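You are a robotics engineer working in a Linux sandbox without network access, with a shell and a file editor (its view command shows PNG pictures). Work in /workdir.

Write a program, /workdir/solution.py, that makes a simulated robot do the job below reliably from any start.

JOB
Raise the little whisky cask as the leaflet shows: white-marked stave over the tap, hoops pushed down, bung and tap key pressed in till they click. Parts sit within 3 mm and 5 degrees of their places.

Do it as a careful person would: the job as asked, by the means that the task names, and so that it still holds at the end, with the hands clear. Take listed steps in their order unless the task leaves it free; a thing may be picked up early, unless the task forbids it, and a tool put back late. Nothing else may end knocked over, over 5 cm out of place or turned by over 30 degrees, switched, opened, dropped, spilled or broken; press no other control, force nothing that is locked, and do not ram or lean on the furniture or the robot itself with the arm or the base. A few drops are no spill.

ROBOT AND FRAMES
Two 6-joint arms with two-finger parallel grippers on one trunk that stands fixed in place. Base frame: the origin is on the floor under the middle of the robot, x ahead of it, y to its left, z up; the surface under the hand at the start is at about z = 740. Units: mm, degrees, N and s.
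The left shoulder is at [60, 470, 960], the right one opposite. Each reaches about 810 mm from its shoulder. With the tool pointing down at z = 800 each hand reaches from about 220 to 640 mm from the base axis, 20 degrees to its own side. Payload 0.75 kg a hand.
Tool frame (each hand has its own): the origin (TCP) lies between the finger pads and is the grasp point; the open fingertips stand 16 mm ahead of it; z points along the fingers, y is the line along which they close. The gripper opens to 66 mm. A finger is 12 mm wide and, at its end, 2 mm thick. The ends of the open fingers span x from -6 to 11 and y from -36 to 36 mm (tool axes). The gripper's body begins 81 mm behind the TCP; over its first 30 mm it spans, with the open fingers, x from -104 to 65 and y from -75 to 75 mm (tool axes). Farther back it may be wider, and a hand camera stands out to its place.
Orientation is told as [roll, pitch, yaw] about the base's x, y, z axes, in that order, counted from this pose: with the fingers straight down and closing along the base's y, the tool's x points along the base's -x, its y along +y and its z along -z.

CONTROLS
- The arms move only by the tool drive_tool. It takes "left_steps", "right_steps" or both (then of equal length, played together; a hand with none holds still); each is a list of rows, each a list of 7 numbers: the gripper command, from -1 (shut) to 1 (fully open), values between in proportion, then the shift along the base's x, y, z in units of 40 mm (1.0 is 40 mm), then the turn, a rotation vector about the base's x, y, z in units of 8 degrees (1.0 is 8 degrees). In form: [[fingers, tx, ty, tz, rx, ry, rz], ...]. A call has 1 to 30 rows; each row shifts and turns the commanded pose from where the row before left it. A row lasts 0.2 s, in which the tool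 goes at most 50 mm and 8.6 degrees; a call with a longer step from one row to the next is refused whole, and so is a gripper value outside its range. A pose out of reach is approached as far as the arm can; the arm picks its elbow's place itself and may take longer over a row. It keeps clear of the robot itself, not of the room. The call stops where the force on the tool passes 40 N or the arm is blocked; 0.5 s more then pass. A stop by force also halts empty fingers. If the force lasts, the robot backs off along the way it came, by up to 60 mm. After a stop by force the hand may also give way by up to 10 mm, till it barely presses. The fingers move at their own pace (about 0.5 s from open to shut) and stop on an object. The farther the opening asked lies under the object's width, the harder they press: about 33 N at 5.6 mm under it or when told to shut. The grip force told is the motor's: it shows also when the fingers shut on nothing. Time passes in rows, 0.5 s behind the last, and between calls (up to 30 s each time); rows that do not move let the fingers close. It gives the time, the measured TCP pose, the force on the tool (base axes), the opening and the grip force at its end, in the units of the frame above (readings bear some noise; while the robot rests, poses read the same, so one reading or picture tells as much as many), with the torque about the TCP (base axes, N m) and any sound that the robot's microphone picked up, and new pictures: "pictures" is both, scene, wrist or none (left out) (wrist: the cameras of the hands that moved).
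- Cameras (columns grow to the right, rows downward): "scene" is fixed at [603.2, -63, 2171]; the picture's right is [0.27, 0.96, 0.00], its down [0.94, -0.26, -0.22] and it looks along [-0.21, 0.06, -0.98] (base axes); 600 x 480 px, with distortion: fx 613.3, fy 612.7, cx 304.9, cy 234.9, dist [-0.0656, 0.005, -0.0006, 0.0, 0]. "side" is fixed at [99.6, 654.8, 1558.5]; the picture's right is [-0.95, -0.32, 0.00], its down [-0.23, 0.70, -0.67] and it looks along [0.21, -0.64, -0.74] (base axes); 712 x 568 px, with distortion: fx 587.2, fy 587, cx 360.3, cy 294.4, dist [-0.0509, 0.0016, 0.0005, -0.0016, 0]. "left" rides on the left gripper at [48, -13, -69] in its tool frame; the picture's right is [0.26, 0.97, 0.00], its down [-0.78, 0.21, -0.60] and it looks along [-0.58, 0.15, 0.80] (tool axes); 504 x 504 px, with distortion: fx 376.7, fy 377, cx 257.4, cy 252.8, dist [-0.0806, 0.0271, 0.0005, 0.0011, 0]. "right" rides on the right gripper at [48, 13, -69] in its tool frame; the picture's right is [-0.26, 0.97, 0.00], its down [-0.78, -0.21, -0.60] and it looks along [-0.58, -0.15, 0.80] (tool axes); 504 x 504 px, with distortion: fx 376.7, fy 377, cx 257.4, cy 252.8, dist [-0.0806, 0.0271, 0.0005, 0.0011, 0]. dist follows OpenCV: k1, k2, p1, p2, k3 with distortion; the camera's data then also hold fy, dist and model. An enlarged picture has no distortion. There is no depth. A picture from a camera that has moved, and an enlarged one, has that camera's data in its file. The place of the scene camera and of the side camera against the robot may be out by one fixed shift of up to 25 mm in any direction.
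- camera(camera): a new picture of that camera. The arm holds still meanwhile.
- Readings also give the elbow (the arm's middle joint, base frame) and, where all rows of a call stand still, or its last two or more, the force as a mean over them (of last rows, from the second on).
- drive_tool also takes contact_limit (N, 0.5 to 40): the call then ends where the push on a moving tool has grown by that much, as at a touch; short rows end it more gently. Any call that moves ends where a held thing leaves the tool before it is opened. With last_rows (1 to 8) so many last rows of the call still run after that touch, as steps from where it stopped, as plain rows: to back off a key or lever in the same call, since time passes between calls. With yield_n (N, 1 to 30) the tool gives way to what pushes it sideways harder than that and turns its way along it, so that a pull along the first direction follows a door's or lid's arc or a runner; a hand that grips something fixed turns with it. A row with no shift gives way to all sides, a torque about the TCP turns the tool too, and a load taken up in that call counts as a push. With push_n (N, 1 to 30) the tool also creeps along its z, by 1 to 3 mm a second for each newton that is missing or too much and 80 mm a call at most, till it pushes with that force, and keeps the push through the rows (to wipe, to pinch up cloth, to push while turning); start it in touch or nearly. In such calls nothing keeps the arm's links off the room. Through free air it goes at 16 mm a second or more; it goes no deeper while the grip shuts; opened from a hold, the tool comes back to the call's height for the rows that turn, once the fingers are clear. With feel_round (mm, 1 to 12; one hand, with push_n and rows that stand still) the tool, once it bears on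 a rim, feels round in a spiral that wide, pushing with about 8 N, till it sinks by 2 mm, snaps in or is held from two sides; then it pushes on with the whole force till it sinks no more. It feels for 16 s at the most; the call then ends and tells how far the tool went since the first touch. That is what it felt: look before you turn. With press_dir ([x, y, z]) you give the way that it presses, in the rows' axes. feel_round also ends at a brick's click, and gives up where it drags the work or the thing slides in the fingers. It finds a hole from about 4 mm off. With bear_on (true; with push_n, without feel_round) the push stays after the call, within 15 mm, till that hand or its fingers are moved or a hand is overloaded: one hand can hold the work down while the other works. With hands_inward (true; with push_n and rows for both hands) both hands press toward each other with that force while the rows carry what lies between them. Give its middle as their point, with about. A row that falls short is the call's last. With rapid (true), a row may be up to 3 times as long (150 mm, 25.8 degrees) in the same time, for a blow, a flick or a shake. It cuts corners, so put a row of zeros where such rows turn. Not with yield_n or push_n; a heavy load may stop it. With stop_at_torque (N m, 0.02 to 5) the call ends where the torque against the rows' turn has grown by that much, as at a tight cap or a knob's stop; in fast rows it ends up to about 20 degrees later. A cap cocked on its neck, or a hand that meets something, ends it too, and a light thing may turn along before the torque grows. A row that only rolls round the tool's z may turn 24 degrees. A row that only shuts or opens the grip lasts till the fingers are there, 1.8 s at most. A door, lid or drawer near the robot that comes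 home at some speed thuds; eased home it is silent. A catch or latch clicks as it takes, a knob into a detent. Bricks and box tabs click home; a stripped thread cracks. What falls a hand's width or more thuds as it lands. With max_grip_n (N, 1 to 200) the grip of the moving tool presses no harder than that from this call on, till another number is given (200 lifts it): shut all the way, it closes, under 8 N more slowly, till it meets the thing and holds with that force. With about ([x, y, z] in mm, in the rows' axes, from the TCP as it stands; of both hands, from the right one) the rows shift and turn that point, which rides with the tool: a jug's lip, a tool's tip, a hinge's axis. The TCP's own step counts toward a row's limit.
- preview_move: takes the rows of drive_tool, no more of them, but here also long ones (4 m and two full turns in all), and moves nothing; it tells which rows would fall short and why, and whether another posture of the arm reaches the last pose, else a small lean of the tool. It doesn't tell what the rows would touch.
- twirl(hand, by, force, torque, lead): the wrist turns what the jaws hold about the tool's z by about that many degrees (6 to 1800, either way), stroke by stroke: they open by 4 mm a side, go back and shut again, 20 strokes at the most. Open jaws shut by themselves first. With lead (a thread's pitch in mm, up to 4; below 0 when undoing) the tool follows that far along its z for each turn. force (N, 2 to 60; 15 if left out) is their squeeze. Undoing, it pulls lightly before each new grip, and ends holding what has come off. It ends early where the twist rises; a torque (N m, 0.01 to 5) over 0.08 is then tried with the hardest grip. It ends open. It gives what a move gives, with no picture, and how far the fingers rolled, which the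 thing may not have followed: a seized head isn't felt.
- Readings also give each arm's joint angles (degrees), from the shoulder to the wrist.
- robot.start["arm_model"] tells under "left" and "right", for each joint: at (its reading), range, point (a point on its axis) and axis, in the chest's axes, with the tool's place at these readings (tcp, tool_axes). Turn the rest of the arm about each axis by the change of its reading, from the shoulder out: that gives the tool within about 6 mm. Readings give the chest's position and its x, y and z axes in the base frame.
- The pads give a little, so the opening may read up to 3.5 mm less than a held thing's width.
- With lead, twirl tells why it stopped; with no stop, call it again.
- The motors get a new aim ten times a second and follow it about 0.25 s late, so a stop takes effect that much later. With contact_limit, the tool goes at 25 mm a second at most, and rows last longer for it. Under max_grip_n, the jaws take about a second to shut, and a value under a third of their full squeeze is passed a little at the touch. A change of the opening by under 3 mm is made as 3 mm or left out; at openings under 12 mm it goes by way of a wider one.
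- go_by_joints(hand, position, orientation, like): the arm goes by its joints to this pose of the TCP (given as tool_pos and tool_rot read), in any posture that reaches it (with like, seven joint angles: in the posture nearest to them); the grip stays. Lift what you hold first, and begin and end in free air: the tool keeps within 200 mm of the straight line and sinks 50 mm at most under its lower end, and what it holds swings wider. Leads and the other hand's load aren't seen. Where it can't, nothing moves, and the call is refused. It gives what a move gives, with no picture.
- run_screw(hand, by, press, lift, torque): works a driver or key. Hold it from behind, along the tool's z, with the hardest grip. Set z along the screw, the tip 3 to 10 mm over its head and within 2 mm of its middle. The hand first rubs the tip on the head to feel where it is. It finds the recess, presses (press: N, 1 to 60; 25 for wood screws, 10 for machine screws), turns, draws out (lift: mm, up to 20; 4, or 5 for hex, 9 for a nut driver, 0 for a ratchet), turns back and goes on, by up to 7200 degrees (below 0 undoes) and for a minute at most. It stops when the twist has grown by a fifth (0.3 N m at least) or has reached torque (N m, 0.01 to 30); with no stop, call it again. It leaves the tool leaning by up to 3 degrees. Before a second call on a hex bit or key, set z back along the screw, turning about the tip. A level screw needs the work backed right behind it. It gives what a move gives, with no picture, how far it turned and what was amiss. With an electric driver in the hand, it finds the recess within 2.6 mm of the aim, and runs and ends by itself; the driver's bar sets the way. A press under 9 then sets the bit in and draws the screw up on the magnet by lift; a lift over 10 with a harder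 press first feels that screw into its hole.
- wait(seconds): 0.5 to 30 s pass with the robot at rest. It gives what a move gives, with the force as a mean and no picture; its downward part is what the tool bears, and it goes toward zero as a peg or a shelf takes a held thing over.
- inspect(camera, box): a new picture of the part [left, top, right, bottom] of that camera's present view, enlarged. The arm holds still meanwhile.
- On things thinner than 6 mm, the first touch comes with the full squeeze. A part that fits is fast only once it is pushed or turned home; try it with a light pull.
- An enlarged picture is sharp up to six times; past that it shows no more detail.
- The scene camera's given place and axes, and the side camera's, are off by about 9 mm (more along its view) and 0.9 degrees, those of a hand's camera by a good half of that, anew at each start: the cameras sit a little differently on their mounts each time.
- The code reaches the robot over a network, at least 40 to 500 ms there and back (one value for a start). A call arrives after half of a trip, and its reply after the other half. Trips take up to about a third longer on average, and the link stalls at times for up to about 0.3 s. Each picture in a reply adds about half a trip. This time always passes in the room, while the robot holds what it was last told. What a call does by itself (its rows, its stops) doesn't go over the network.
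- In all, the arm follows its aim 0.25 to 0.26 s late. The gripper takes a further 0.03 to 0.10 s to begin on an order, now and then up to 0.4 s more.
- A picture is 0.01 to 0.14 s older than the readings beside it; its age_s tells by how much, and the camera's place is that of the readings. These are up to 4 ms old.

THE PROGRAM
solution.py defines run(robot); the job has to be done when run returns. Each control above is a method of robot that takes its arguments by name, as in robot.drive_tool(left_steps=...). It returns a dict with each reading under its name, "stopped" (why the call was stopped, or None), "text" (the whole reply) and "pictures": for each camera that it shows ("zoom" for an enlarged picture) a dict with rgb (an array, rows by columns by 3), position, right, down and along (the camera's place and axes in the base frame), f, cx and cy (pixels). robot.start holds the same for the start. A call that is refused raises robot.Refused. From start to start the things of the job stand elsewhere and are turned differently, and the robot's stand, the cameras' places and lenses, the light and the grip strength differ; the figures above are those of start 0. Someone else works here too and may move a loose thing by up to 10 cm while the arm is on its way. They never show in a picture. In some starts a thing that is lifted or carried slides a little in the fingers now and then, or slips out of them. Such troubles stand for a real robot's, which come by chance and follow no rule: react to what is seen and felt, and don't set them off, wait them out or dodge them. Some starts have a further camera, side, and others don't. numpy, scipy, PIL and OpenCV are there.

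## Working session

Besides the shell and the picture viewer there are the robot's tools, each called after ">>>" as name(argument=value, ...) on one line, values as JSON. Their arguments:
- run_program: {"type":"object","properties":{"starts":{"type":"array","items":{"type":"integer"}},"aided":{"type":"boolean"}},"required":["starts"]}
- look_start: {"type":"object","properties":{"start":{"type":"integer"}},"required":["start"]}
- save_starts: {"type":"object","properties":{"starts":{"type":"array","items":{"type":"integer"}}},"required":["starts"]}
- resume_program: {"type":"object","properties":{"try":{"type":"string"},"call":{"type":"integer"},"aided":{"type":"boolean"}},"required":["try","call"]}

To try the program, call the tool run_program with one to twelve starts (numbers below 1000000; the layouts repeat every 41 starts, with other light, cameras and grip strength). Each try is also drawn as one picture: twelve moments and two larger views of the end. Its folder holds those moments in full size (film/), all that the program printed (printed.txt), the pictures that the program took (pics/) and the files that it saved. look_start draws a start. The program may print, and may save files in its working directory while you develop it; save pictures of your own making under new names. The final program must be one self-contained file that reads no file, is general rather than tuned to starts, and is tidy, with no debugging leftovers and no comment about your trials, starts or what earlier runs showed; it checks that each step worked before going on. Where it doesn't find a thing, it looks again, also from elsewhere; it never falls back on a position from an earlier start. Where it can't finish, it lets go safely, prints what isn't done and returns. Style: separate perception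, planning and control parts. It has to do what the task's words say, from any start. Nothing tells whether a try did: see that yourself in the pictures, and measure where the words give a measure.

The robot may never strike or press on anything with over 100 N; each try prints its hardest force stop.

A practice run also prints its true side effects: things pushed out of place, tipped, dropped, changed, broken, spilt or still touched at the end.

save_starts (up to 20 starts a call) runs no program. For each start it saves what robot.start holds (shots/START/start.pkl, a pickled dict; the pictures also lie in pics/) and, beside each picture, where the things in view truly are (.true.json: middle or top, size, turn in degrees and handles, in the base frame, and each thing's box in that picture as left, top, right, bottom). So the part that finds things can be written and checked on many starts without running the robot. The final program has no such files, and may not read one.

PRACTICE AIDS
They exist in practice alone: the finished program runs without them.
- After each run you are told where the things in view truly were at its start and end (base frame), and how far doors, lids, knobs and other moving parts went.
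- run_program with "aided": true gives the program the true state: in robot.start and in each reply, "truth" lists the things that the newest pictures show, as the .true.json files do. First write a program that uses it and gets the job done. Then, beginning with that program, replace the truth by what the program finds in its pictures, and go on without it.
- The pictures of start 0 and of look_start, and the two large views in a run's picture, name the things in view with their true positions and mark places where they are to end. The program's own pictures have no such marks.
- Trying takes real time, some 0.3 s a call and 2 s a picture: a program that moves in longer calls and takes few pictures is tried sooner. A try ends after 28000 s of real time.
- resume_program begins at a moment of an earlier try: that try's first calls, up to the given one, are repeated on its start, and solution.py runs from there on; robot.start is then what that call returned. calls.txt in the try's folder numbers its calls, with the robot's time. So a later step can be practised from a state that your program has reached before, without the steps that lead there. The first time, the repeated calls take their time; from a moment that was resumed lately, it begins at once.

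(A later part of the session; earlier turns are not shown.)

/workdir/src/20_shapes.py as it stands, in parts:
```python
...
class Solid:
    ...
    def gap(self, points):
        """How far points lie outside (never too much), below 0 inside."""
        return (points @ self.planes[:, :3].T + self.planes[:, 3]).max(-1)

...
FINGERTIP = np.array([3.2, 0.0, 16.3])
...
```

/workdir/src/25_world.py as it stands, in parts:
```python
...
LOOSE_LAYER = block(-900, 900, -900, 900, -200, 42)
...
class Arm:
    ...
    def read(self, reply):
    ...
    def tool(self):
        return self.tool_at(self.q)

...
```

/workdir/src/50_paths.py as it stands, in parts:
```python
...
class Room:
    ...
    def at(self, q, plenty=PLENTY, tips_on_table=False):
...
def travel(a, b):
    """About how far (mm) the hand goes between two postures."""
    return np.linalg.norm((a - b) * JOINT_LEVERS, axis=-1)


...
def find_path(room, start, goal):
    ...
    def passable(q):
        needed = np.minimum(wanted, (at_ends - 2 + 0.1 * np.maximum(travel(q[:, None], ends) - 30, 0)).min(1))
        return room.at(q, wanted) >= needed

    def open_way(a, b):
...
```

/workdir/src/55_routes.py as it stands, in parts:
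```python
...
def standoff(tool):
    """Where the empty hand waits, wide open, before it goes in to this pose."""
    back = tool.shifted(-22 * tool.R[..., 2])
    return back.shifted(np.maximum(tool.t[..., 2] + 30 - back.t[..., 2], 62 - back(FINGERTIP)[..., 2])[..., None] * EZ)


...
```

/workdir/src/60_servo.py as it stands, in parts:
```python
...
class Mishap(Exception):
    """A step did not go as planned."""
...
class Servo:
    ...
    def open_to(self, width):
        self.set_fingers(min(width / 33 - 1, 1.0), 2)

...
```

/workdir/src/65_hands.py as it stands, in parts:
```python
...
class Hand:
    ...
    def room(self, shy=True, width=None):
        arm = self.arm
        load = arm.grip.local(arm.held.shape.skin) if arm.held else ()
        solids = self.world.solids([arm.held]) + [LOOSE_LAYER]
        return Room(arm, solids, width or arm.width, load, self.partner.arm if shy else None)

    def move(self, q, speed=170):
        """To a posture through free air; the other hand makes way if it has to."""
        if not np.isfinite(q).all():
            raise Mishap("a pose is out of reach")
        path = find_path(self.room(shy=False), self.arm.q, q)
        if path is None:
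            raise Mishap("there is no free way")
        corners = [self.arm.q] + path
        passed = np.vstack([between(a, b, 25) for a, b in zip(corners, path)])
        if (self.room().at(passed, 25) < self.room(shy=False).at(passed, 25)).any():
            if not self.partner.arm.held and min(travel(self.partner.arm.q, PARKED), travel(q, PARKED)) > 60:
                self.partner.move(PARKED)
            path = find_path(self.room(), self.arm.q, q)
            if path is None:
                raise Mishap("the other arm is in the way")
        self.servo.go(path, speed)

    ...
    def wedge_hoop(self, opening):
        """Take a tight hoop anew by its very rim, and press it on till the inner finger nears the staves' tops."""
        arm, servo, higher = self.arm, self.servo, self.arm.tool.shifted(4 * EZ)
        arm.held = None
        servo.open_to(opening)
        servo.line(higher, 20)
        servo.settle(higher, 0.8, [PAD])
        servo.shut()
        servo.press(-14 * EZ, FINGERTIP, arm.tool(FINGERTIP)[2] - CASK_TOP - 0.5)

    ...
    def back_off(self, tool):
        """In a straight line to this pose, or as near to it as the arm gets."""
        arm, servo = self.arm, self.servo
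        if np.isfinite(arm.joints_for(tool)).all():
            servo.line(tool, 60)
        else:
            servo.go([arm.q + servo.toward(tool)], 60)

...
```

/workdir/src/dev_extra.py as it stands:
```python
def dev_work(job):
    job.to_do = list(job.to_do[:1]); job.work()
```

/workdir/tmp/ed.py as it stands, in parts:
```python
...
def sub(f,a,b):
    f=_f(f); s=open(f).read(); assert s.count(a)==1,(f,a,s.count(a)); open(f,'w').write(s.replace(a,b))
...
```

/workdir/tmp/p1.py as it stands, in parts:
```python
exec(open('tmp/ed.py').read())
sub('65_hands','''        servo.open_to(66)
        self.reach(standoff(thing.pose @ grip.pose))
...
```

```bash
cd /workdir && cat tmp/mock.py; grep -n "LOOSE_LAYER\|KEEP_OUT" src/2*.py; cat tmp/ed.py; cat build.sh
```

```text
# kinematic mock: no pictures, perfect calibration
import os,sys; os.makedirs('/tmp/mock',exist_ok=True); os.chdir('/tmp/mock')
exec(open('/workdir/tmp/dev.py').read())
class Mock:
    class Refused(Exception): pass
    def __init__(s,n):
        s.start=start_of(n); s.r=dict(s.start,stopped=None,text=''); s.ch={h:Chain(h,s.start) for h in HANDS}
        s.cmd={h:pose_from_reading(s.start[h+'_tool_pos'],s.start[h+'_tool_rot']) for h in HANDS}; s.t=0; s.grip=9
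    def out(s,h):
        p=s.cmd[h]; q=s.ch[h].solve(p); assert np.isfinite(q).all(),'unreachable command'
        sv=s.servos[h]; q=q+sv.sag(q); old=s.ch[h].joints_of(s.r[h+'_joint angles']); q=np.clip(old,q-sv.friction(q),q+sv.friction(q)); p=s.ch[h].tool(q)
        s.r=dict(s.r); s.r.update({h+'_tool_pos':p.t.tolist(),h+'_tool_rot':angles_of(p).tolist(),h+'_joint angles':np.insert(q*s.ch[h].signs,2,0).tolist(),'time_s':s.t}); return s.r
    def go_by_joints(s,hand,position,orientation,like): s.cmd[hand]=pose_from_reading(position,orientation); s.t+=1; return s.out(hand)
    def drive_tool(s,**k):
        for h in HANDS:
            for row in k.get(h+'_steps',()):
                st=np.array(row[1:])*ROW_UNITS; assert length(st[:3])<50 and length(st[3:])<8.6 and abs(row[0])<=1
                s.cmd[h]=s.cmd[h].moved(st); s.t+=.2; s.out(h); s.r[h+'_gripper_width']=max(33*(row[0]+1),s.grip-1,0)
        s.t+=.8; return s.r
    def camera(s,camera): s.t+=.4; return s.r
def true_things(n):
    T={}
    for f in glob.glob(f'/workdir/shots/{n%41}/**/*.true.json',recursive=True):
        d=json.load(open(f))
        for t in (d if isinstance(d,list) else d.get('things',[])): T[t['name']]=np.array(t['centre'])[:2]-MARKED[n%41]+(11,135.9)
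    return T
def mock_job(n):
    robot=Mock(n); job=Cooper(robot); robot.servos={a.hand:h.servo for a,h in job.hands.items()}; w=job.world
    for a in w.arms: a.stand=standing(*(MARKED[n%41]-(11,135.9)),TABLE).inverse()
    T=true_things(n); TRUE.clear(); rng=np.random.default_rng(n); sol=list(FIXTURE_SOLIDS)
    for th,nm,d in zip(w.hoops+[w.lid],('large hoop','medium hoop','small hoop','cask lid'),((-90,-175),(130,-190),(-105,305),(-110,145))):
        TRUE[th.shape]=standing(*T.get(nm,d),0); sol+=[x.placed(TRUE[th.shape]) for x in th.shape.solids]+[drum(66,0,14).placed(TRUE[th.shape])]
    for th in (w.bung,w.key):
        for _ in range(999):
            p=standing(rng.uniform(-142,200),rng.uniform(-340,60),0,rng.uniform(0,360))@th.shape.rests[n%2 if th is w.bung else 0]
            if min(x.gap(p(th.shape.skin)).min() for x in sol)>12 and cdist([p.t[:2]],w.shoulders()[:,:2]).min()<600: break
        TRUE[th.shape]=p; sol+=[x.placed(p) for x in th.shape.solids]
    TRUE['leaflet']=standing(230,0,0)
    if '-r' in sys.argv:
        ps,lf=pickle.load(open('/workdir/tmp/real.pkl','rb'))[n%41]; TRUE['leaflet']=Pose(*lf)
        for th,p in zip(w.loose,ps): TRUE[th.shape]=Pose(*p)
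    return robot,job
TRUE={}; LOG=[]
find_bench=lambda *a: Pose()
find_leaflet=lambda *a: TRUE['leaflet']
def _sight(self,shot):
    if len(self.calibration.sightings)<14: self.calibration.see_bench(shot.pose,np.diag([10,10,10,500,500,500.]))
    return True
Hand.sight=_sight
at_rest=lambda shots,thing,others: Sighting(getattr(thing,'true',thing.pose),1,100)
in_the_fingers=lambda shots,arm,others: (LOG.append('!1view') if len(shots)<2 else 0, Sighting(arm.held.pose,1,100))[1]
whiteness=lambda shots,stave: 0.8 if length(stave.pose.t)<140 else 0.4
def scan_table(shot,shape,others): p=TRUE[shape](shape.skin); return [TRUE[shape]] if (shot.shows(p)&unhidden(p,shot.pose.t,others)).mean()>.7 and length(p[0]-shot.pose.t)<500 else []
on_the_table=lambda shots,shape,guess,others,doubt: Sighting(guess,float(guess is TRUE[shape]),100)
_take=Hand.take
def take(self,thing,grip):
    self.servo.robot.grip=grip.width
    if thing.shape is not STAVE: LOG.append(f'{thing.name[:3]}:{self.arm.hand[0]}{angle_between((thing.pose@grip.pose).R[:,2],-EZ):.0f}'+'R'*grip.rough)
    else: LOG.append('s' if grip.width<10 else '!edges')
    g=self.arm.plate_gap(self.arm.joints_for(thing.pose@grip.pose))
    if g<2: LOG.append(f'!gap{g:.0f}')
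    _take(self,thing,grip)
Hand.take=take
_push=Hand.push_down
def push_down(self,p):
    self.servo.robot.grip=0; LOG.append(f'p{self.arm.hand[0]}{azimuth_of(p.outward):.0f}/{angle_between(p.tool.R[:,2],-EZ):.0f}'); _push(self,p)
    h=[h for h in self.world.hoops if h.has_arrived()][-1]; d=min(p.depth,18)*np.random.uniform(.8,1.2)
    h.true=h.pose.moved(np.r_[0,0,-.37*d,np.cross(EZ,p.outward)*.63*d/60/RAD])
Hand.push_down=push_down
_let=Hand.let_go
def let_go(self,o):
    h=self.arm.held; _let(self,o)
    if h and h.shape in HOOPS and not h.on_table: h.true=Pose(t=(0,0,min(h.home.t[2]+24,196.5)))
Hand.let_go=let_go
def _press(self,force,point,depth): self.line(self.arm.tool.shifted(-min(depth-5,12)*EZ),30); self.world.clicked=self.arm.held in (self.world.bung,self.world.key)
Servo.press=_press
if __name__=='__main__':
    import faulthandler,traceback; faulthandler.dump_traceback_later(3000,exit=True)
    skip='-s' in sys.argv
    for n in [int(a) for a in sys.argv[1:] if a[0]!='-']:
        t=time.time(); robot,job=mock_job(n); LOG.clear()
        try:
            for name,step in job.to_do:
                if skip and 'staves' in name:
                    for k,st in enumerate(job.world.staves): st.home=st.pose=stave_seat(k); st.sure=False
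                else: step()
                LOG.append(f'[{robot.t:.0f}/{time.time()-t:.0f}]')
        except Mishap as e: print('MISHAP',e,[f.name for f in traceback.extract_tb(e.__traceback__)][1:])
        print(n,'sim',round(robot.t),'cpu',round(time.time()-t),'staves',LOG.count('s'),*[x for x in LOG if '-v' in sys.argv or x[0] not in '[p' and x!='s'],flush=True)
src/25_world.py:14:LOOSE_LAYER = block(-900, 900, -900, 900, -200, 42)
src/25_world.py:16:KEEP_OUT = [block(-160, 700, 395, 1200, 0, 150), block(120, 700, -500, -315, 365, 560), block(145, 700, 335, 900, 415, 620),
import glob as _g
def _f(f): return (_g.glob(f'/workdir/src/{f}*.py') or ['/workdir/'+f])[0]
def sub(f,a,b):
    f=_f(f); s=open(f).read(); assert s.count(a)==1,(f,a,s.count(a)); open(f,'w').write(s.replace(a,b))
def between(f,a,b,new):
    f=_f(f); s=open(f).read(); assert s.count(a)==1,(f,a,s.count(a)); i=s.index(a); j=s.index(b,i+1) if b else len(s); open(f,'w').write(s[:i]+new+s[j:])
#!/bin/bash
# ./build.sh [dev]
cd /workdir; cat src/[0-9]*.py > solution.py
if [ "$1" = dev ]; then cat src/dev_trace.py >> solution.py; fi
python3 -m py_compile solution.py && wc -l solution.py
```

```bash
cd /workdir && for r in 029_start103 029_start84; do echo $r; awk '{print $3}' runs/$r/log.txt | head -3000 | sort | uniq -c | sort -rn | head -12 | tr '\n' ' '; echo; grep -n "TAKE\|PUSH_IN\|MISHAP\|lowered False\|CHECKPOINT\|SEARCH" runs/$r/log.txt | cut -d: -f2- | awk '$1<590' | cut -c1-120; done
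```

```text
029_start103
    240 line     184 travel     163 look      95 at_rest      94 settle      83 pressing      41 shut      28 TAKE      24 lowered      24 in_fingers      15 pressed      15 PRESS 
  23   60.5 CHECKPOINT before finding the parts
  23   60.5 SEARCH ['lid', 'large hoop', 'medium hoop', 'small hoop', 'bung', 'tap key']
  50  130.7 CHECKPOINT before raising the staves
  50  130.7 TAKE left stave0>0 grip 15 slant 30 [11.0, 135.9, 5.0] yaw 0 tilt 0
  74  184.5 TAKE left stave6>5 grip 9 slant 45 [11.0, 246.9, 5.0] yaw 0 tilt 0
 102  240.9 TAKE right stave6>5 grip 20 slant 16 home[-61.5, 61.2, 5.3, -0.1, 7.9, -90.7]
 136  301.5 TAKE left stave4>4 grip 9 slant 45 [11.0, 209.9, 5.0] yaw 0 tilt 0
 162  357.4 TAKE right stave4>4 grip 22 slant 11 home[-52.6, 29.4, 2.6, 0.0, 5.2, -61.2]
 198  429.4 PUSH_IN edge right az -30 slant 20 r 66.0 z 158.3 depth 12.4
 208  451.6 TAKE left stave2>6 grip 9 slant 45 [11.0, 172.9, 5.0] yaw 0 tilt 0
 230  495.3 TAKE right stave2>6 grip 16 slant 26 home[-53.3, 91.9, 8.0, -0.1, 10.4, -121.1]
 255  547.0 TAKE left stave9>3 grip 11 slant 40 [75.0, 283.9, 5.0] yaw 0 tilt 0
 282  599.7 TAKE right stave9>3 grip 22 slant 11 home[-30.1, 7.8, 0.7, -0.0, 2.6, -30.6]
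 312  653.6 TAKE left stave11>9 grip 14 slant 30 [75.0, 320.9, 5.0] yaw 0 tilt 0
 338  704.7 TAKE right stave11>9 grip 39 slant 30 home[53.2, 92.1, 8.1, 0.1, -10.3, 118.9]
 365  757.3 TAKE left stave7>10 grip 14 slant 30 [75.0, 246.9, 5.0] yaw 0 tilt 0
 391  809.3 TAKE right stave7>10 grip 33 slant 16 home[61.5, 62.8, 5.5, -0.0, -7.9, 89.4]
 419  860.6 TAKE left stave5>11 grip 118 slant 45 [75.0, 209.9, 5.0] yaw 0 tilt 0
 445  911.7 TAKE left stave8>7 grip 39 slant 30 [11.0, 283.9, 5.0] yaw 0 tilt 0
 467  957.7 TAKE left stave10>8 grip 37 slant 25 [11.0, 320.9, 5.0] yaw 0 tilt 0
 490  997.8 TAKE left stave3>2 grip 64 slant 40 [75.0, 172.9, 5.0] yaw 0 tilt 0
 518 1047.5 TAKE left stave1>1 grip 14 slant 30 [75.0, 135.9, 5.0] yaw 0 tilt 0
 550 1112.2 PUSH_IN edge right az -120 slant 15 r 66.8 z 158.1 depth 13.1
 562 1146.2 CHECKPOINT before closing the ring
 563 1148.0 TAKE right stave3>2 grip 22 slant 11 home[0.9, -0.0, -0.0, 0.1, 0.0, 0.3]
 582 1186.1 CHECKPOINT toppled
 587 1196.1 CHECKPOINT before fitting the large hoop
 588 1197.7 TAKE right large hoop grip 8 slant 11 [-77.5, -170.3, 0.1] yaw -168 tilt 0
029_start84
    165 line     120 look     116 travel      88 at_rest      53 settle      19 lowered      19 in_fingers      16 shut      16 TAKE       7 FOUND       4 MISHAP       4 CHECKPOINT 
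  24   57.0 CHECKPOINT before finding the parts
  24   57.0 SEARCH ['lid', 'large hoop', 'medium hoop', 'small hoop', 'bung', 'tap key']
  41   93.6 CHECKPOINT before raising the staves
  41   93.6 TAKE left stave0>0 grip 22 slant 10 [11.0, 135.9, 5.0] yaw 0 tilt 0
  61  136.3 TAKE left stave8>5 grip 19 slant 20 [11.0, 283.9, 5.0] yaw 0 tilt 0
  81  176.8 TAKE right stave8>5 grip 20 slant 16 home[-61.5, 61.6, 5.3, 0.0, 7.8, -90.4]
 111  228.1 TAKE left stave10>4 grip 19 slant 20 [11.0, 320.9, 5.0] yaw 0 tilt 0
 142  278.8 TAKE right stave10>4 grip 22 slant 11 home[-54.0, 31.9, 2.8, -0.0, 5.2, -60.4]
 169  326.8 TAKE left stave6>3 grip 64 slant 40 [11.0, 246.9, 5.0] yaw 0 tilt 0
 197  375.5 TAKE left stave4>2 grip 18 slant 20 [11.0, 209.9, 5.0] yaw 0 tilt 0
 218  408.3 TAKE left stave11>1 grip 22 slant 10 [75.0, 320.9, 5.0] yaw 0 tilt 0
 233  437.5 MISHAP a pose is out of reach
 245  465.8 TAKE left stave11>1 grip 22 slant 10 [74.6, 321.1, 5.0] yaw -1 tilt 0
 271  506.9 TAKE left stave2>6 grip 37 slant 25 [11.0, 172.9, 5.0] yaw 0 tilt 0
 297  550.5 TAKE left stave7>7 grip 33 slant 15 [75.0, 246.9, 5.0] yaw 0 tilt 0
 326  593.8 TAKE left stave5>8 grip 31 slant 10 [75.0, 209.9, 5.0] yaw 0 tilt 0
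 351  643.2 TAKE left stave3>9 grip 31 slant 10 [75.0, 172.9, 5.0] yaw 0 tilt 0
 373  678.8 TAKE left stave9>10 grip 30 slant 10 [75.0, 283.9, 5.0] yaw 0 tilt 0
 391  712.0  lowered False [2.9, -5.9, 10.9, -2.8, -1.8, -0.6]
 404  727.1  lowered False [3.1, -5.3, 10.6, -2.7, -1.8, -0.1]
 418  743.1  lowered False [3.5, -5.6, 11.0, -2.7, -1.8, 0.0]
 432  758.6  lowered False [3.7, -6.1, 10.3, -2.8, -1.9, -0.1]
 453  780.8 TAKE left stave1>11 grip 22 slant 10 [75.0, 135.9, 5.0] yaw 0 tilt 0
 483  823.9 CHECKPOINT before closing the ring
 484  829.6 TAKE right stave6>3 grip 22 slant 11 home[-0.8, -0.0, -0.0, 0.0, -0.0, 0.3]
 501  858.5 CHECKPOINT toppled
 513  884.4 SEARCH ['stave6>3']
 539  937.9 MISHAP the stave is out of reach
 552  967.9 MISHAP the stave is out of reach
 564  989.5 MISHAP the stave is out of reach
```

```bash
cd /workdir && cp -r src old/src_ctx11 && rm src/dev_extra.py && python3 - <<'E'
exec(open('tmp/ed.py').read())
sub('50_paths','''        needed = np.minimum(wanted, (at_ends - 2 + 0.1 * np.maximum(travel(q[:, None], ends) - 30, 0)).min(1))
        return room.at(q, wanted) >= needed
''','''        away = np.maximum(travel(q[:, None], ends) - 30, 0)
        needed = np.minimum(at_ends + 0.5 * away, np.maximum(at_ends, 0) + 0.1 * away).min(1) - 2
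        return room.at(q, wanted) >= np.minimum(needed, wanted)
''')
sub('65_hands','''        arm.held = None
        servo.open_to(max(opening, arm.width))
''','''        arm.held = None
        with contextlib.suppress(Mishap):
            servo.open_to(max(opening, arm.width))
''')
sub('65_hands','''            raise Mishap("a pose is out of reach")
        path = find_path(self.room(shy=False), self.arm.q, q)
''','''            raise Mishap("a pose is out of reach")
        if LOOSE_LAYER.gap(self.arm.tool(FINGERTIP)) < 0:
            self.back_off(standoff(self.arm.tool))
        path = find_path(self.room(shy=False), self.arm.q, q)
''')
E
cat > tmp/mock2.py <<'E'
src=open('/workdir/tmp/mock.py').read()
a,b=src.split("if __name__=='__main__':")
exec(a)
_fp=find_path
def find_path(room,start,goal):
    e=room.at(np.array([start,goal])); p=_fp(room,start,goal)
    if e.min()<0 or p is None: LOG.append(f'!ends{e.round().astype(int).tolist()}'+('shy' if room.other is not None else '')+('NONE' if p is None else ''))
    return p
exec("if 1:"+b)
E
(timeout 500 python3 tmp/mock2.py -r 21 3 9 12 > tmp/m1.out 2>&1 &  timeout 500 python3 tmp/mock2.py -r 2 17 30 34 > tmp/m2.out 2>&1; wait); cat tmp/m1.out tmp/m2.out
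```

```text
21 sim 1370 cpu 51 staves 14 !ends[-6, 40]shy lar:r11 med:r11 sma:l11 lid:l20 bun:r20 bun:r20 tap:r38 tap:l15
3 sim 1421 cpu 57 staves 14 !ends[-13, 40]shy lar:r11 med:r11 sma:l11 lid:l20 bun:r20 bun:r20 tap:r0 tap:r38 tap:l15
9 sim 1421 cpu 58 staves 14 !ends[-17, 40]shy lar:r11 med:r11 sma:l11 lid:l20 bun:r20 bun:r20 tap:r0 tap:r38 tap:l15
12 sim 1342 cpu 50 staves 14 !ends[-13, 40]shy lar:r11 med:r11 sma:l11 lid:l20 bun:r20 bun:r20 tap:r38 tap:l15
2 sim 1400 cpu 54 staves 14 !ends[-14, 40]shy lar:r11 med:r11 sma:l11 lid:l20 bun:r20 bun:r20 tap:r0 tap:r38 tap:l15
17 sim 1554 cpu 62 staves 14 lar:r11 med:r11 sma:l11 lid:l20 bun:r20 bun:r20 tap:r45R tap:r0 tap:r38 tap:l15
30 sim 1338 cpu 49 staves 14 !ends[-7, 40]shy lar:r11 med:l30 sma:l11 lid:l20 bun:r20 bun:r20 tap:r38 tap:l15
34 sim 1377 cpu 54 staves 14 !ends[-7, 40]shy lar:r11 med:r11 sma:l11 lid:l20 bun:r20 bun:r20 tap:r0 tap:r38 tap:l15
```

```bash
cd /workdir && awk '$1>=218 && $1<=246' runs/029_start84/log.txt | cut -c1-130 | grep -v "settle\| look"; awk '$1>=380 && $1<=452' runs/029_start84/log.txt | cut -c1-130 | grep -v " look\|travel"
```

```text
 218  408.3  at_rest stave6>3 1 sup 0.87 n 15 c 1.00 home[-0.8, -0.0, -0.0, 0.0, -0.0, 0.3] 
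 218  408.3  at_rest stave4>2 1 sup 0.81 n 27 c 1.00 home[-1.6, -0.1, -0.0, -0.0, -0.0, -0.5] 
 218  408.3 TAKE left stave11>1 grip 22 slant 10 [75.0, 320.9, 5.0] yaw 0 tilt 0
 219  412.9    travel left err [0.5, -0.7, -0.8] q [-22, 14, 100, 4, 56, -27]
 220  412.9  at_rest stave11>1 1 sup 0.95 n 38 c 1.00 [75.0, 321.0, 5.0] yaw -0 tilt 0 
 222  417.3    line left err [0.3, 0.5, -2.0] F [0.6, 0.8, 1.8] w 19.8
 228  423.3   shut 7.7
 229  425.2    line left err [0.3, -0.5, 0.7] F [0.7, -0.2, -2.7] w 7.7
 230  431.1    travel left err [-0.4, 1.6, -0.9] q [-60, 42, 44, -3, 82, -3]
 232  437.5    travel right err [-1.4, 2.3, -0.0] q [96, 17, 114, -69, 70, 74]
 233  437.5  in_fingers 2 sup 0.87 n 75 c 1.00 [2.8, 0.1, -1.0, 0.2, -3.9, -0.3] 
 233  437.5 MISHAP a pose is out of reach
 234  443.9    travel left err [1.0, -0.1, 0.6] q [-21, 16, 91, 2, 65, -25]
 235  445.1    line left err [-0.0, -0.7, 0.4] F [3.7, -2.3, -0.2] w 7.5
 237  450.4    line left err [-0.2, 0.2, 0.9] F [0.0, -0.7, 4.2] w 7.5
 237  450.4  lowered True [-0.5, 0.5, -0.3, 0.1, 0.1, -0.0]
 239  452.9    line left err [0.1, 0.8, -0.6] F [0.5, -0.4, -1.9] w 19.5
 241  457.3    travel left err [1.3, 0.8, -0.5] q [-45, 19, 93, 26, 78, -55]
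 244  465.8    travel left err [0.7, 0.4, 0.0] q [17, 40, 69, -52, 99, -95]
 245  465.8  at_rest stave11>1 2 sup 0.96 n 101 c 1.00 [74.6, 321.1, 5.0] yaw -1 tilt 0 
 245  465.8 TAKE left stave11>1 grip 22 slant 10 [74.6, 321.1, 5.0] yaw -1 tilt 0
 380  690.0    settle err [-0.1, -0.4, 0.4, -0.0, 0.0, 0.0]
 381  691.1   shut 7.7
 382  693.1    line left err [0.8, -1.2, 0.2] F [1.1, -0.6, -2.6] w 7.7
 386  703.7  in_fingers 2 sup 0.87 n 89 c 1.00 [-2.4, 0.5, 0.7, 0.3, 2.6, 1.2] 
 387  705.1    line left err [0.3, -0.4, -0.6] F [-4.2, 5.4, -2.6] w 7.5
 387  705.1    settle err [0.3, -0.4, -0.6, 0.0, -0.0, 0.1]
 388  706.3    line left err [0.2, 0.0, 0.6] F [-4.0, 6.3, -1.8] w 7.5
 388  706.3    settle err [0.2, 0.0, 0.6, -0.0, 0.0, 0.3]
 389  707.5    line left err [0.3, 0.4, 1.0] F [-4.3, 6.0, -1.8] w 7.5
 390  710.2    line left err [-0.7, -0.7, 13.0] F [2.6, -5.3, 8.5] w 7.5
 391  712.0    line left err [-0.2, -1.6, 13.2] F [0.1, -1.6, 17.9] w 7.7
 391  712.0  lowered False [2.9, -5.9, 10.9, -2.8, -1.8, -0.6]
 392  713.1    line left err [0.0, 0.2, -3.3] F [-2.8, 5.8, -1.9] w 7.5
 393  714.3    line left err [-1.1, 0.1, -2.9] F [4.4, -8.2, 1.0] w 7.5
 396  715.9  in_fingers 2 sup 0.92 n 89 c 1.00 [0.7, -1.7, -0.1, -0.7, -0.3, 0.6] 
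 397  717.3    line left err [-0.8, 0.2, -1.4] F [3.9, -6.6, 1.0] w 7.5
 397  717.3    settle err [-0.8, 0.2, -1.4, -0.0, -0.0, 0.1]
 398  719.1    line left err [-0.1, 0.1, -0.2] F [-4.3, 6.3, -2.6] w 7.5
 398  719.1    settle err [-0.1, 0.1, -0.2, -0.1, -0.1, 0.3]
 399  720.2    line left err [-0.4, 1.1, -0.2] F [-4.4, 8.8, -1.1] w 7.5
 400  721.4    line left err [-1.0, -0.9, -0.9] F [-5.7, 7.6, -1.9] w 7.7
 401  722.6    line left err [1.9, 1.5, -0.6] F [4.6, -7.0, 1.1] w 7.5
 402  723.8    line left err [-0.0, 0.8, -0.9] F [4.7, -7.2, 0.7] w 7.5
 403  725.3    line left err [-0.4, -0.7, 12.6] F [2.3, -3.8, 8.4] w 7.7
 404  727.1    line left err [-0.0, -1.2, 12.9] F [-3.9, 3.6, 17.6] w 7.8
 404  727.1  lowered False [3.1, -5.3, 10.6, -2.7, -1.8, -0.1]
 405  728.2    line left err [0.4, -0.8, -2.3] F [-4.7, 6.1, -2.1] w 7.5
 406  729.4    line left err [-1.2, 0.9, -2.7] F [3.4, -7.8, 0.9] w 7.5
 409  730.9  in_fingers 2 sup 0.88 n 89 c 1.00 [0.3, 0.1, 0.3, 0.0, -0.2, 0.2] 
 410  732.4    line left err [0.2, 0.8, -1.2] F [-3.7, 6.0, -2.7] w 7.5
 410  732.4    settle err [0.2, 0.8, -1.2, 0.2, -0.0, -0.1]
 411  734.2    line left err [0.6, 0.5, -0.8] F [-2.6, 4.1, -1.3] w 7.5
 412  735.1    settle err [0.2, -0.1, -0.8, -0.1, 0.0, -0.1]
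 413  736.3    line left err [-1.1, 2.1, -0.4] F [-4.0, 7.6, -0.7] w 7.5
 414  737.4    line left err [1.7, 2.5, -0.8] F [-4.3, 8.4, -0.8] w 7.5
 415  738.6    line left err [-1.1, -1.6, -1.2] F [-3.7, 6.0, -1.5] w 7.7
 416  739.8    line left err [0.3, 1.3, -0.9] F [4.2, -8.1, -0.2] w 7.5
 417  741.3    line left err [-0.3, -0.4, 13.0] F [2.6, -4.0, 8.4] w 7.8
 418  743.1    line left err [0.4, -1.5, 13.3] F [-5.4, 5.0, 15.3] w 7.8
 418  743.1  lowered False [3.5, -5.6, 11.0, -2.7, -1.8, 0.0]
 419  744.2    line left err [1.8, -2.5, 2.8] F [-1.5, 2.2, -3.2] w 7.5
 420  745.4    line left err [1.1, -1.9, -1.8] F [4.3, -7.8, 0.6] w 7.5
 423  747.0  in_fingers 2 sup 0.87 n 89 c 1.00 [0.9, -0.2, -0.2, -0.1, -0.3, 0.1] 
 424  748.5    line left err [0.3, -1.0, -1.5] F [5.0, -8.3, 0.7] w 7.5
 424  748.5    settle err [0.3, -1.0, -1.5, 0.2, 0.1, -0.0]
 425  749.7    line left err [-0.3, 0.6, -1.8] F [-4.2, 5.4, -1.8] w 7.5
 426  750.6    settle err [-0.2, 0.5, -0.7, -0.0, -0.0, 0.2]
 427  751.8    line left err [-0.8, 1.9, -1.2] F [-3.7, 6.2, -0.9] w 7.5
 428  752.9    line left err [-1.6, 0.8, -1.7] F [-4.9, 8.2, -2.3] w 7.5
 429  754.1    line left err [2.9, 1.5, 0.1] F [4.6, -7.0, 0.8] w 7.7
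 430  755.3    line left err [0.8, 0.1, -1.0] F [-4.7, 7.4, -1.0] w 7.7
 431  756.8    line left err [-0.4, -0.8, 12.3] F [2.1, -3.5, 9.1] w 7.8
 432  758.6    line left err [0.5, -1.6, 12.6] F [-2.0, 0.8, 15.4] w 7.9
 432  758.6  lowered False [3.7, -6.1, 10.3, -2.8, -1.9, -0.1]
 433  759.8    line left err [0.3, 0.4, -0.9] F [-2.1, 4.2, -1.8] w 7.5
 434  760.9    line left err [-0.4, 0.2, -3.1] F [5.4, -7.7, 0.8] w 7.5
 437  762.5  in_fingers 2 sup 0.85 n 89 c 1.00 [0.4, -0.2, 0.2, 0.0, -0.2, 0.0] 
 438  764.0    line left err [0.8, -0.2, 0.8] F [-0.4, -0.6, -1.1] w 7.5
 438  764.0    settle err [0.8, -0.2, 0.8, -0.1, -0.2, -0.0]
 439  765.2    line left err [-0.3, 0.7, -1.6] F [-5.2, 6.3, -2.4] w 7.5
 442  768.0    settle err [-0.2, 0.3, -1.0, 0.0, 0.1, -0.0]
 443  769.2    line left err [-0.5, 0.9, -1.7] F [-4.7, 7.6, -1.4] w 7.5
 444  770.4    line left err [2.6, 2.5, -1.3] F [1.4, -1.8, -1.1] w 7.5
 445  771.5    line left err [-3.0, -1.3, -1.2] F [0.4, -2.6, -1.2] w 7.7
 446  772.7    line left err [0.3, 0.2, -1.0] F [4.9, -5.9, 1.0] w 7.7
 447  774.3    line left err [-1.0, -1.0, 12.6] F [2.7, -4.5, 8.5] w 7.8
 448  776.0    line left err [-0.4, 0.5, 2.2] F [-1.6, 2.9, 6.2] w 7.7
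 449  777.2    line left err [-0.2, 0.4, 1.4] F [-5.8, 7.4, 2.0] w 7.5
 449  777.2  lowered True [0.2, -0.1, 0.2, -0.2, -0.2, 0.2]
 451  779.8    line left err [1.8, -0.4, -1.1] F [-3.7, 5.0, -1.6] w 19.6
```

```bash
cd /workdir && sed -n 1,140p src/20_shapes.py; for d in runs/02[3-9]_*; do grep "lowered\|TAKE" $d/log.txt 2>/dev/null | awk -v d=$(basename $d) '/TAKE/{t=$4" "$5} /lowered False/{n++; s=s" "$7} /lowered True/{if(n>0) print d,t,n,s; n=0; s=""}'; done
```

```text
# ======================================================================================
# Shapes of the things, each in its own frame
# ======================================================================================

TABLE = 740.0


def line(a, b, count):
    """Points along a straight edge, each with its direction."""
    a, b = np.asarray(a, float), np.asarray(b, float)
    along = (np.arange(count) + 0.5) / count
    return np.c_[a + (b - a) * along[:, None], np.tile(unit(b - a), (count, 1))]


def outline(corners, spacing):
    pairs = zip(corners, np.roll(corners, -1, axis=0))
    return np.vstack([line(a, b, max(1, round(length(b - a) / spacing))) for a, b in pairs])


def circle(radius, z, count, x=0.0, y=0.0):
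    a = (np.arange(count) + 0.5) / count * 2 * np.pi
    return np.c_[x + radius * np.cos(a), y + radius * np.sin(a), z + 0 * a, -np.sin(a), np.cos(a), 0 * a]


def flanks(radius, low, high, eye, count, x=0.0):
    """The two sides of an upright cylinder as the eye sees them."""
    toward = eye - (x, 0, 0)
    half = np.degrees(np.arccos(min(radius / max(length(toward[:2]), 1e-6), 1)))
    feet = [radius * heading(azimuth_of(toward) + s * half) + (x, 0, 0) for s in (-1, 1)]
    return np.vstack([line(foot + low * EZ, foot + high * EZ, count) for foot in feet])


def box_corners(x0, x1, y0, y1, z):
    return np.array([[x0, y0, z], [x1, y0, z], [x1, y1, z], [x0, y1, z]], float)


class Solid:
    """A convex body, kept as its corners and its faces' planes."""

    def __init__(self, corners, planes=None):
        self.corners = np.asarray(corners, float)
        if planes is None:
            planes = np.unique(np.round(ConvexHull(self.corners).equations, 4), axis=0)
        self.planes = planes
        self.low, self.high = self.corners.min(0), self.corners.max(0)
        self.centre = (self.low + self.high) / 2
        self.radius = np.linalg.norm(self.corners - self.centre, axis=1).max()

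    def placed(self, pose):
        normals = self.planes[:, :3] @ pose.R.T
        return Solid(pose(self.corners), np.c_[normals, self.planes[:, 3] - normals @ pose.t])

    def gap(self, points):
        """How far points lie outside (never too much), below 0 inside."""
        return (points @ self.planes[:, :3].T + self.planes[:, 3]).max(-1)

    def hides(self, points, eye, grown=-0.25):
        result = np.zeros(len(points), bool)
        passing = np.linalg.norm(np.cross(unit(points - eye), self.centre - eye), axis=1) < self.radius + 3
        if passing.any():
            start = points[passing] @ self.planes[:, :3].T + self.planes[:, 3] - grown
            rate = (self.planes[:, :3] @ eye + self.planes[:, 3] - grown) - start
            with np.errstate(all="ignore"):
                cross = -start / rate
            enter = np.where(rate < 0, cross, 0).max(1)
            leave = np.where(rate >= 0, cross, 1).min(1)
            result[passing] = np.maximum(enter, 0) < np.minimum(leave, 1)
        return result


def block(x0, x1, y0, y1, z0, z1):
    return Solid(list(itertools.product((x0, x1), (y0, y1), (z0, z1))))


def drum(radius, low, high, x=0.0, sides=20):
    return Solid(np.vstack([circle(radius, z, sides, x)[:, :3] for z in (low, high)]))


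def ring_solids(section, pieces):
    piece = Solid([r * heading(a) + z * EZ for a in np.linspace(0, 360 / pieces, 3) for r, z in section])
    return [piece.placed(Pose(about_z(360 / pieces * k))) for k in range(pieces)]


class Shape:
    """Edges to look for, solids that hide edges and stand in the way, and points on the skin.

    A loose thing also has its rests: the poses in which it lies on the table, with its middle
    over the origin.  It looks the same after a turn by period.  Its marks are the points that
    have to be in the right place when it is put somewhere.
    """
    fixed_edges = np.zeros((0, 6))
    solids, rests, period, marks = (), (Pose(),), 360, np.zeros((1, 3))

    def edges(self, eye):
        return self.fixed_edges

    def tipped(self, angle, height):
        """The rest in which it is turned about x, with its origin at this height."""
        pose = Pose(about_x(angle), height * EZ)
        return pose.shifted(-pose(self.skin).mean(0) * (1, 1, 0))

    def is_round(self, pose):
        """Whether in this pose it is the same from all sides."""
        return self.period < 180 and abs(pose.R[2, 2]) > 0.99


class BaseShape(Shape):
    """The stand with its groove, the twelve-sided liner and the tap.  The tap points along +x."""
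    FLOOR, RIM, TOP, NECK = 62.2, 71.9, 168.4, 188.1
    FOOT_APOTHEM, TOP_APOTHEM = 57.0, 47.8
    TAP_X, TAP_TOP, TAP_BOTTOM, TAP_RADIUS, PIPE = 89.2, 92.1, 70.1, 10.3, 78.4

    def __init__(self):
        corners = np.array([heading(15 + 30 * k) for k in range(12)]) / np.cos(15 * RAD)
        top = corners * self.TOP_APOTHEM + self.TOP * EZ
        foot = corners * self.FOOT_APOTHEM + self.FLOOR * EZ
        self.fixed_edges = np.vstack(
            [outline(top, 4), outline(foot, 10)] + [line(a, b, 7) for a, b in zip(top, foot)]
            + [circle(11.8, self.NECK, 20), circle(9.0, self.NECK, 16), circle(11.8, self.TOP, 12),
               circle(77.1, self.RIM, 90), circle(68.7, self.RIM, 72), circle(77.1, 46.6, 40),
               circle(self.TAP_RADIUS, self.TAP_TOP, 24, self.TAP_X), circle(6.3, self.TAP_TOP, 14, self.TAP_X)])
        self.solids = [Solid(np.vstack([top, foot])), drum(11.8, self.TOP, self.NECK), drum(77.1, 0, self.FLOOR, sides=32),
                       drum(self.TAP_RADIUS, self.TAP_BOTTOM, self.TAP_TOP, self.TAP_X), drum(5, 50, self.TAP_BOTTOM, self.TAP_X, 8)]
        self.solids += ring_solids(list(itertools.product((69.3, 77.1), (self.FLOOR, self.RIM))), 12)

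    def edges(self, eye):
        across = unit(np.cross(EX, eye - self.PIPE * EZ)) * 4.5
        pipe = [line((57, 0, self.PIPE) + s * across, (77, 0, self.PIPE) + s * across, 5) for s in (-1, 1)]
        return np.vstack([self.fixed_edges, flanks(11.8, self.TOP, self.NECK, eye, 4), *pipe,
                          flanks(self.TAP_RADIUS, self.TAP_BOTTOM, self.TAP_TOP, eye, 4, self.TAP_X)])


class StaveShape(Shape):
    """The origin is in the middle of the foot; z runs to the narrow top, the rounded side faces -y."""
    LENGTH, THICKNESS, CHEST = 140.0, 9.0, (0, -4.5, 96)

    def __init__(self, paint=0.0):
        def section(outer, inner, z):
            return np.array([[-inner, 4.5, z], [inner, 4.5, z], [outer, -2.4, z], [outer / 2, -4.0, z],
                             [0, -4.5, z], [-outer / 2, -4.0, z], [-outer, -2.4, z]])
023_start17 left large 1  11.4,
023_start36 right tap 1  5.7,
024_start40 right tap 1  5.8,
024_start45 right bung 1  3.6,
024_start48 right bung 1  3.8,
024_start48 right tap 1  5.5,
024_start49 left stave3>3 4  4.6, 4.4, 4.5, 4.1,
024_start53 right bung 1  4.0,
024_start53 right tap 1  6.0,
026_start60 right bung 1  4.1,
026_start64 left bung 1  4.0,
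028_start41 right tap 1  5.7,
028_start69 left lid 1  4.5,
028_start69 right bung 1  3.9,
029_start63 right large 3  15.4, 14.9, 14.9,
029_start84 left stave9>10 4  10.9, 10.6, 11.0, 10.3,
```

```bash
cd /workdir && ls src && ./build.sh dev
```

```text
10_geometry.py
20_shapes.py
25_world.py
30_pictures.py
35_calibration.py
40_things.py
50_paths.py
55_routes.py
57_views.py
60_servo.py
65_hands.py
67_lookout.py
70_job.py
dev_trace.py
2733 solution.py
```

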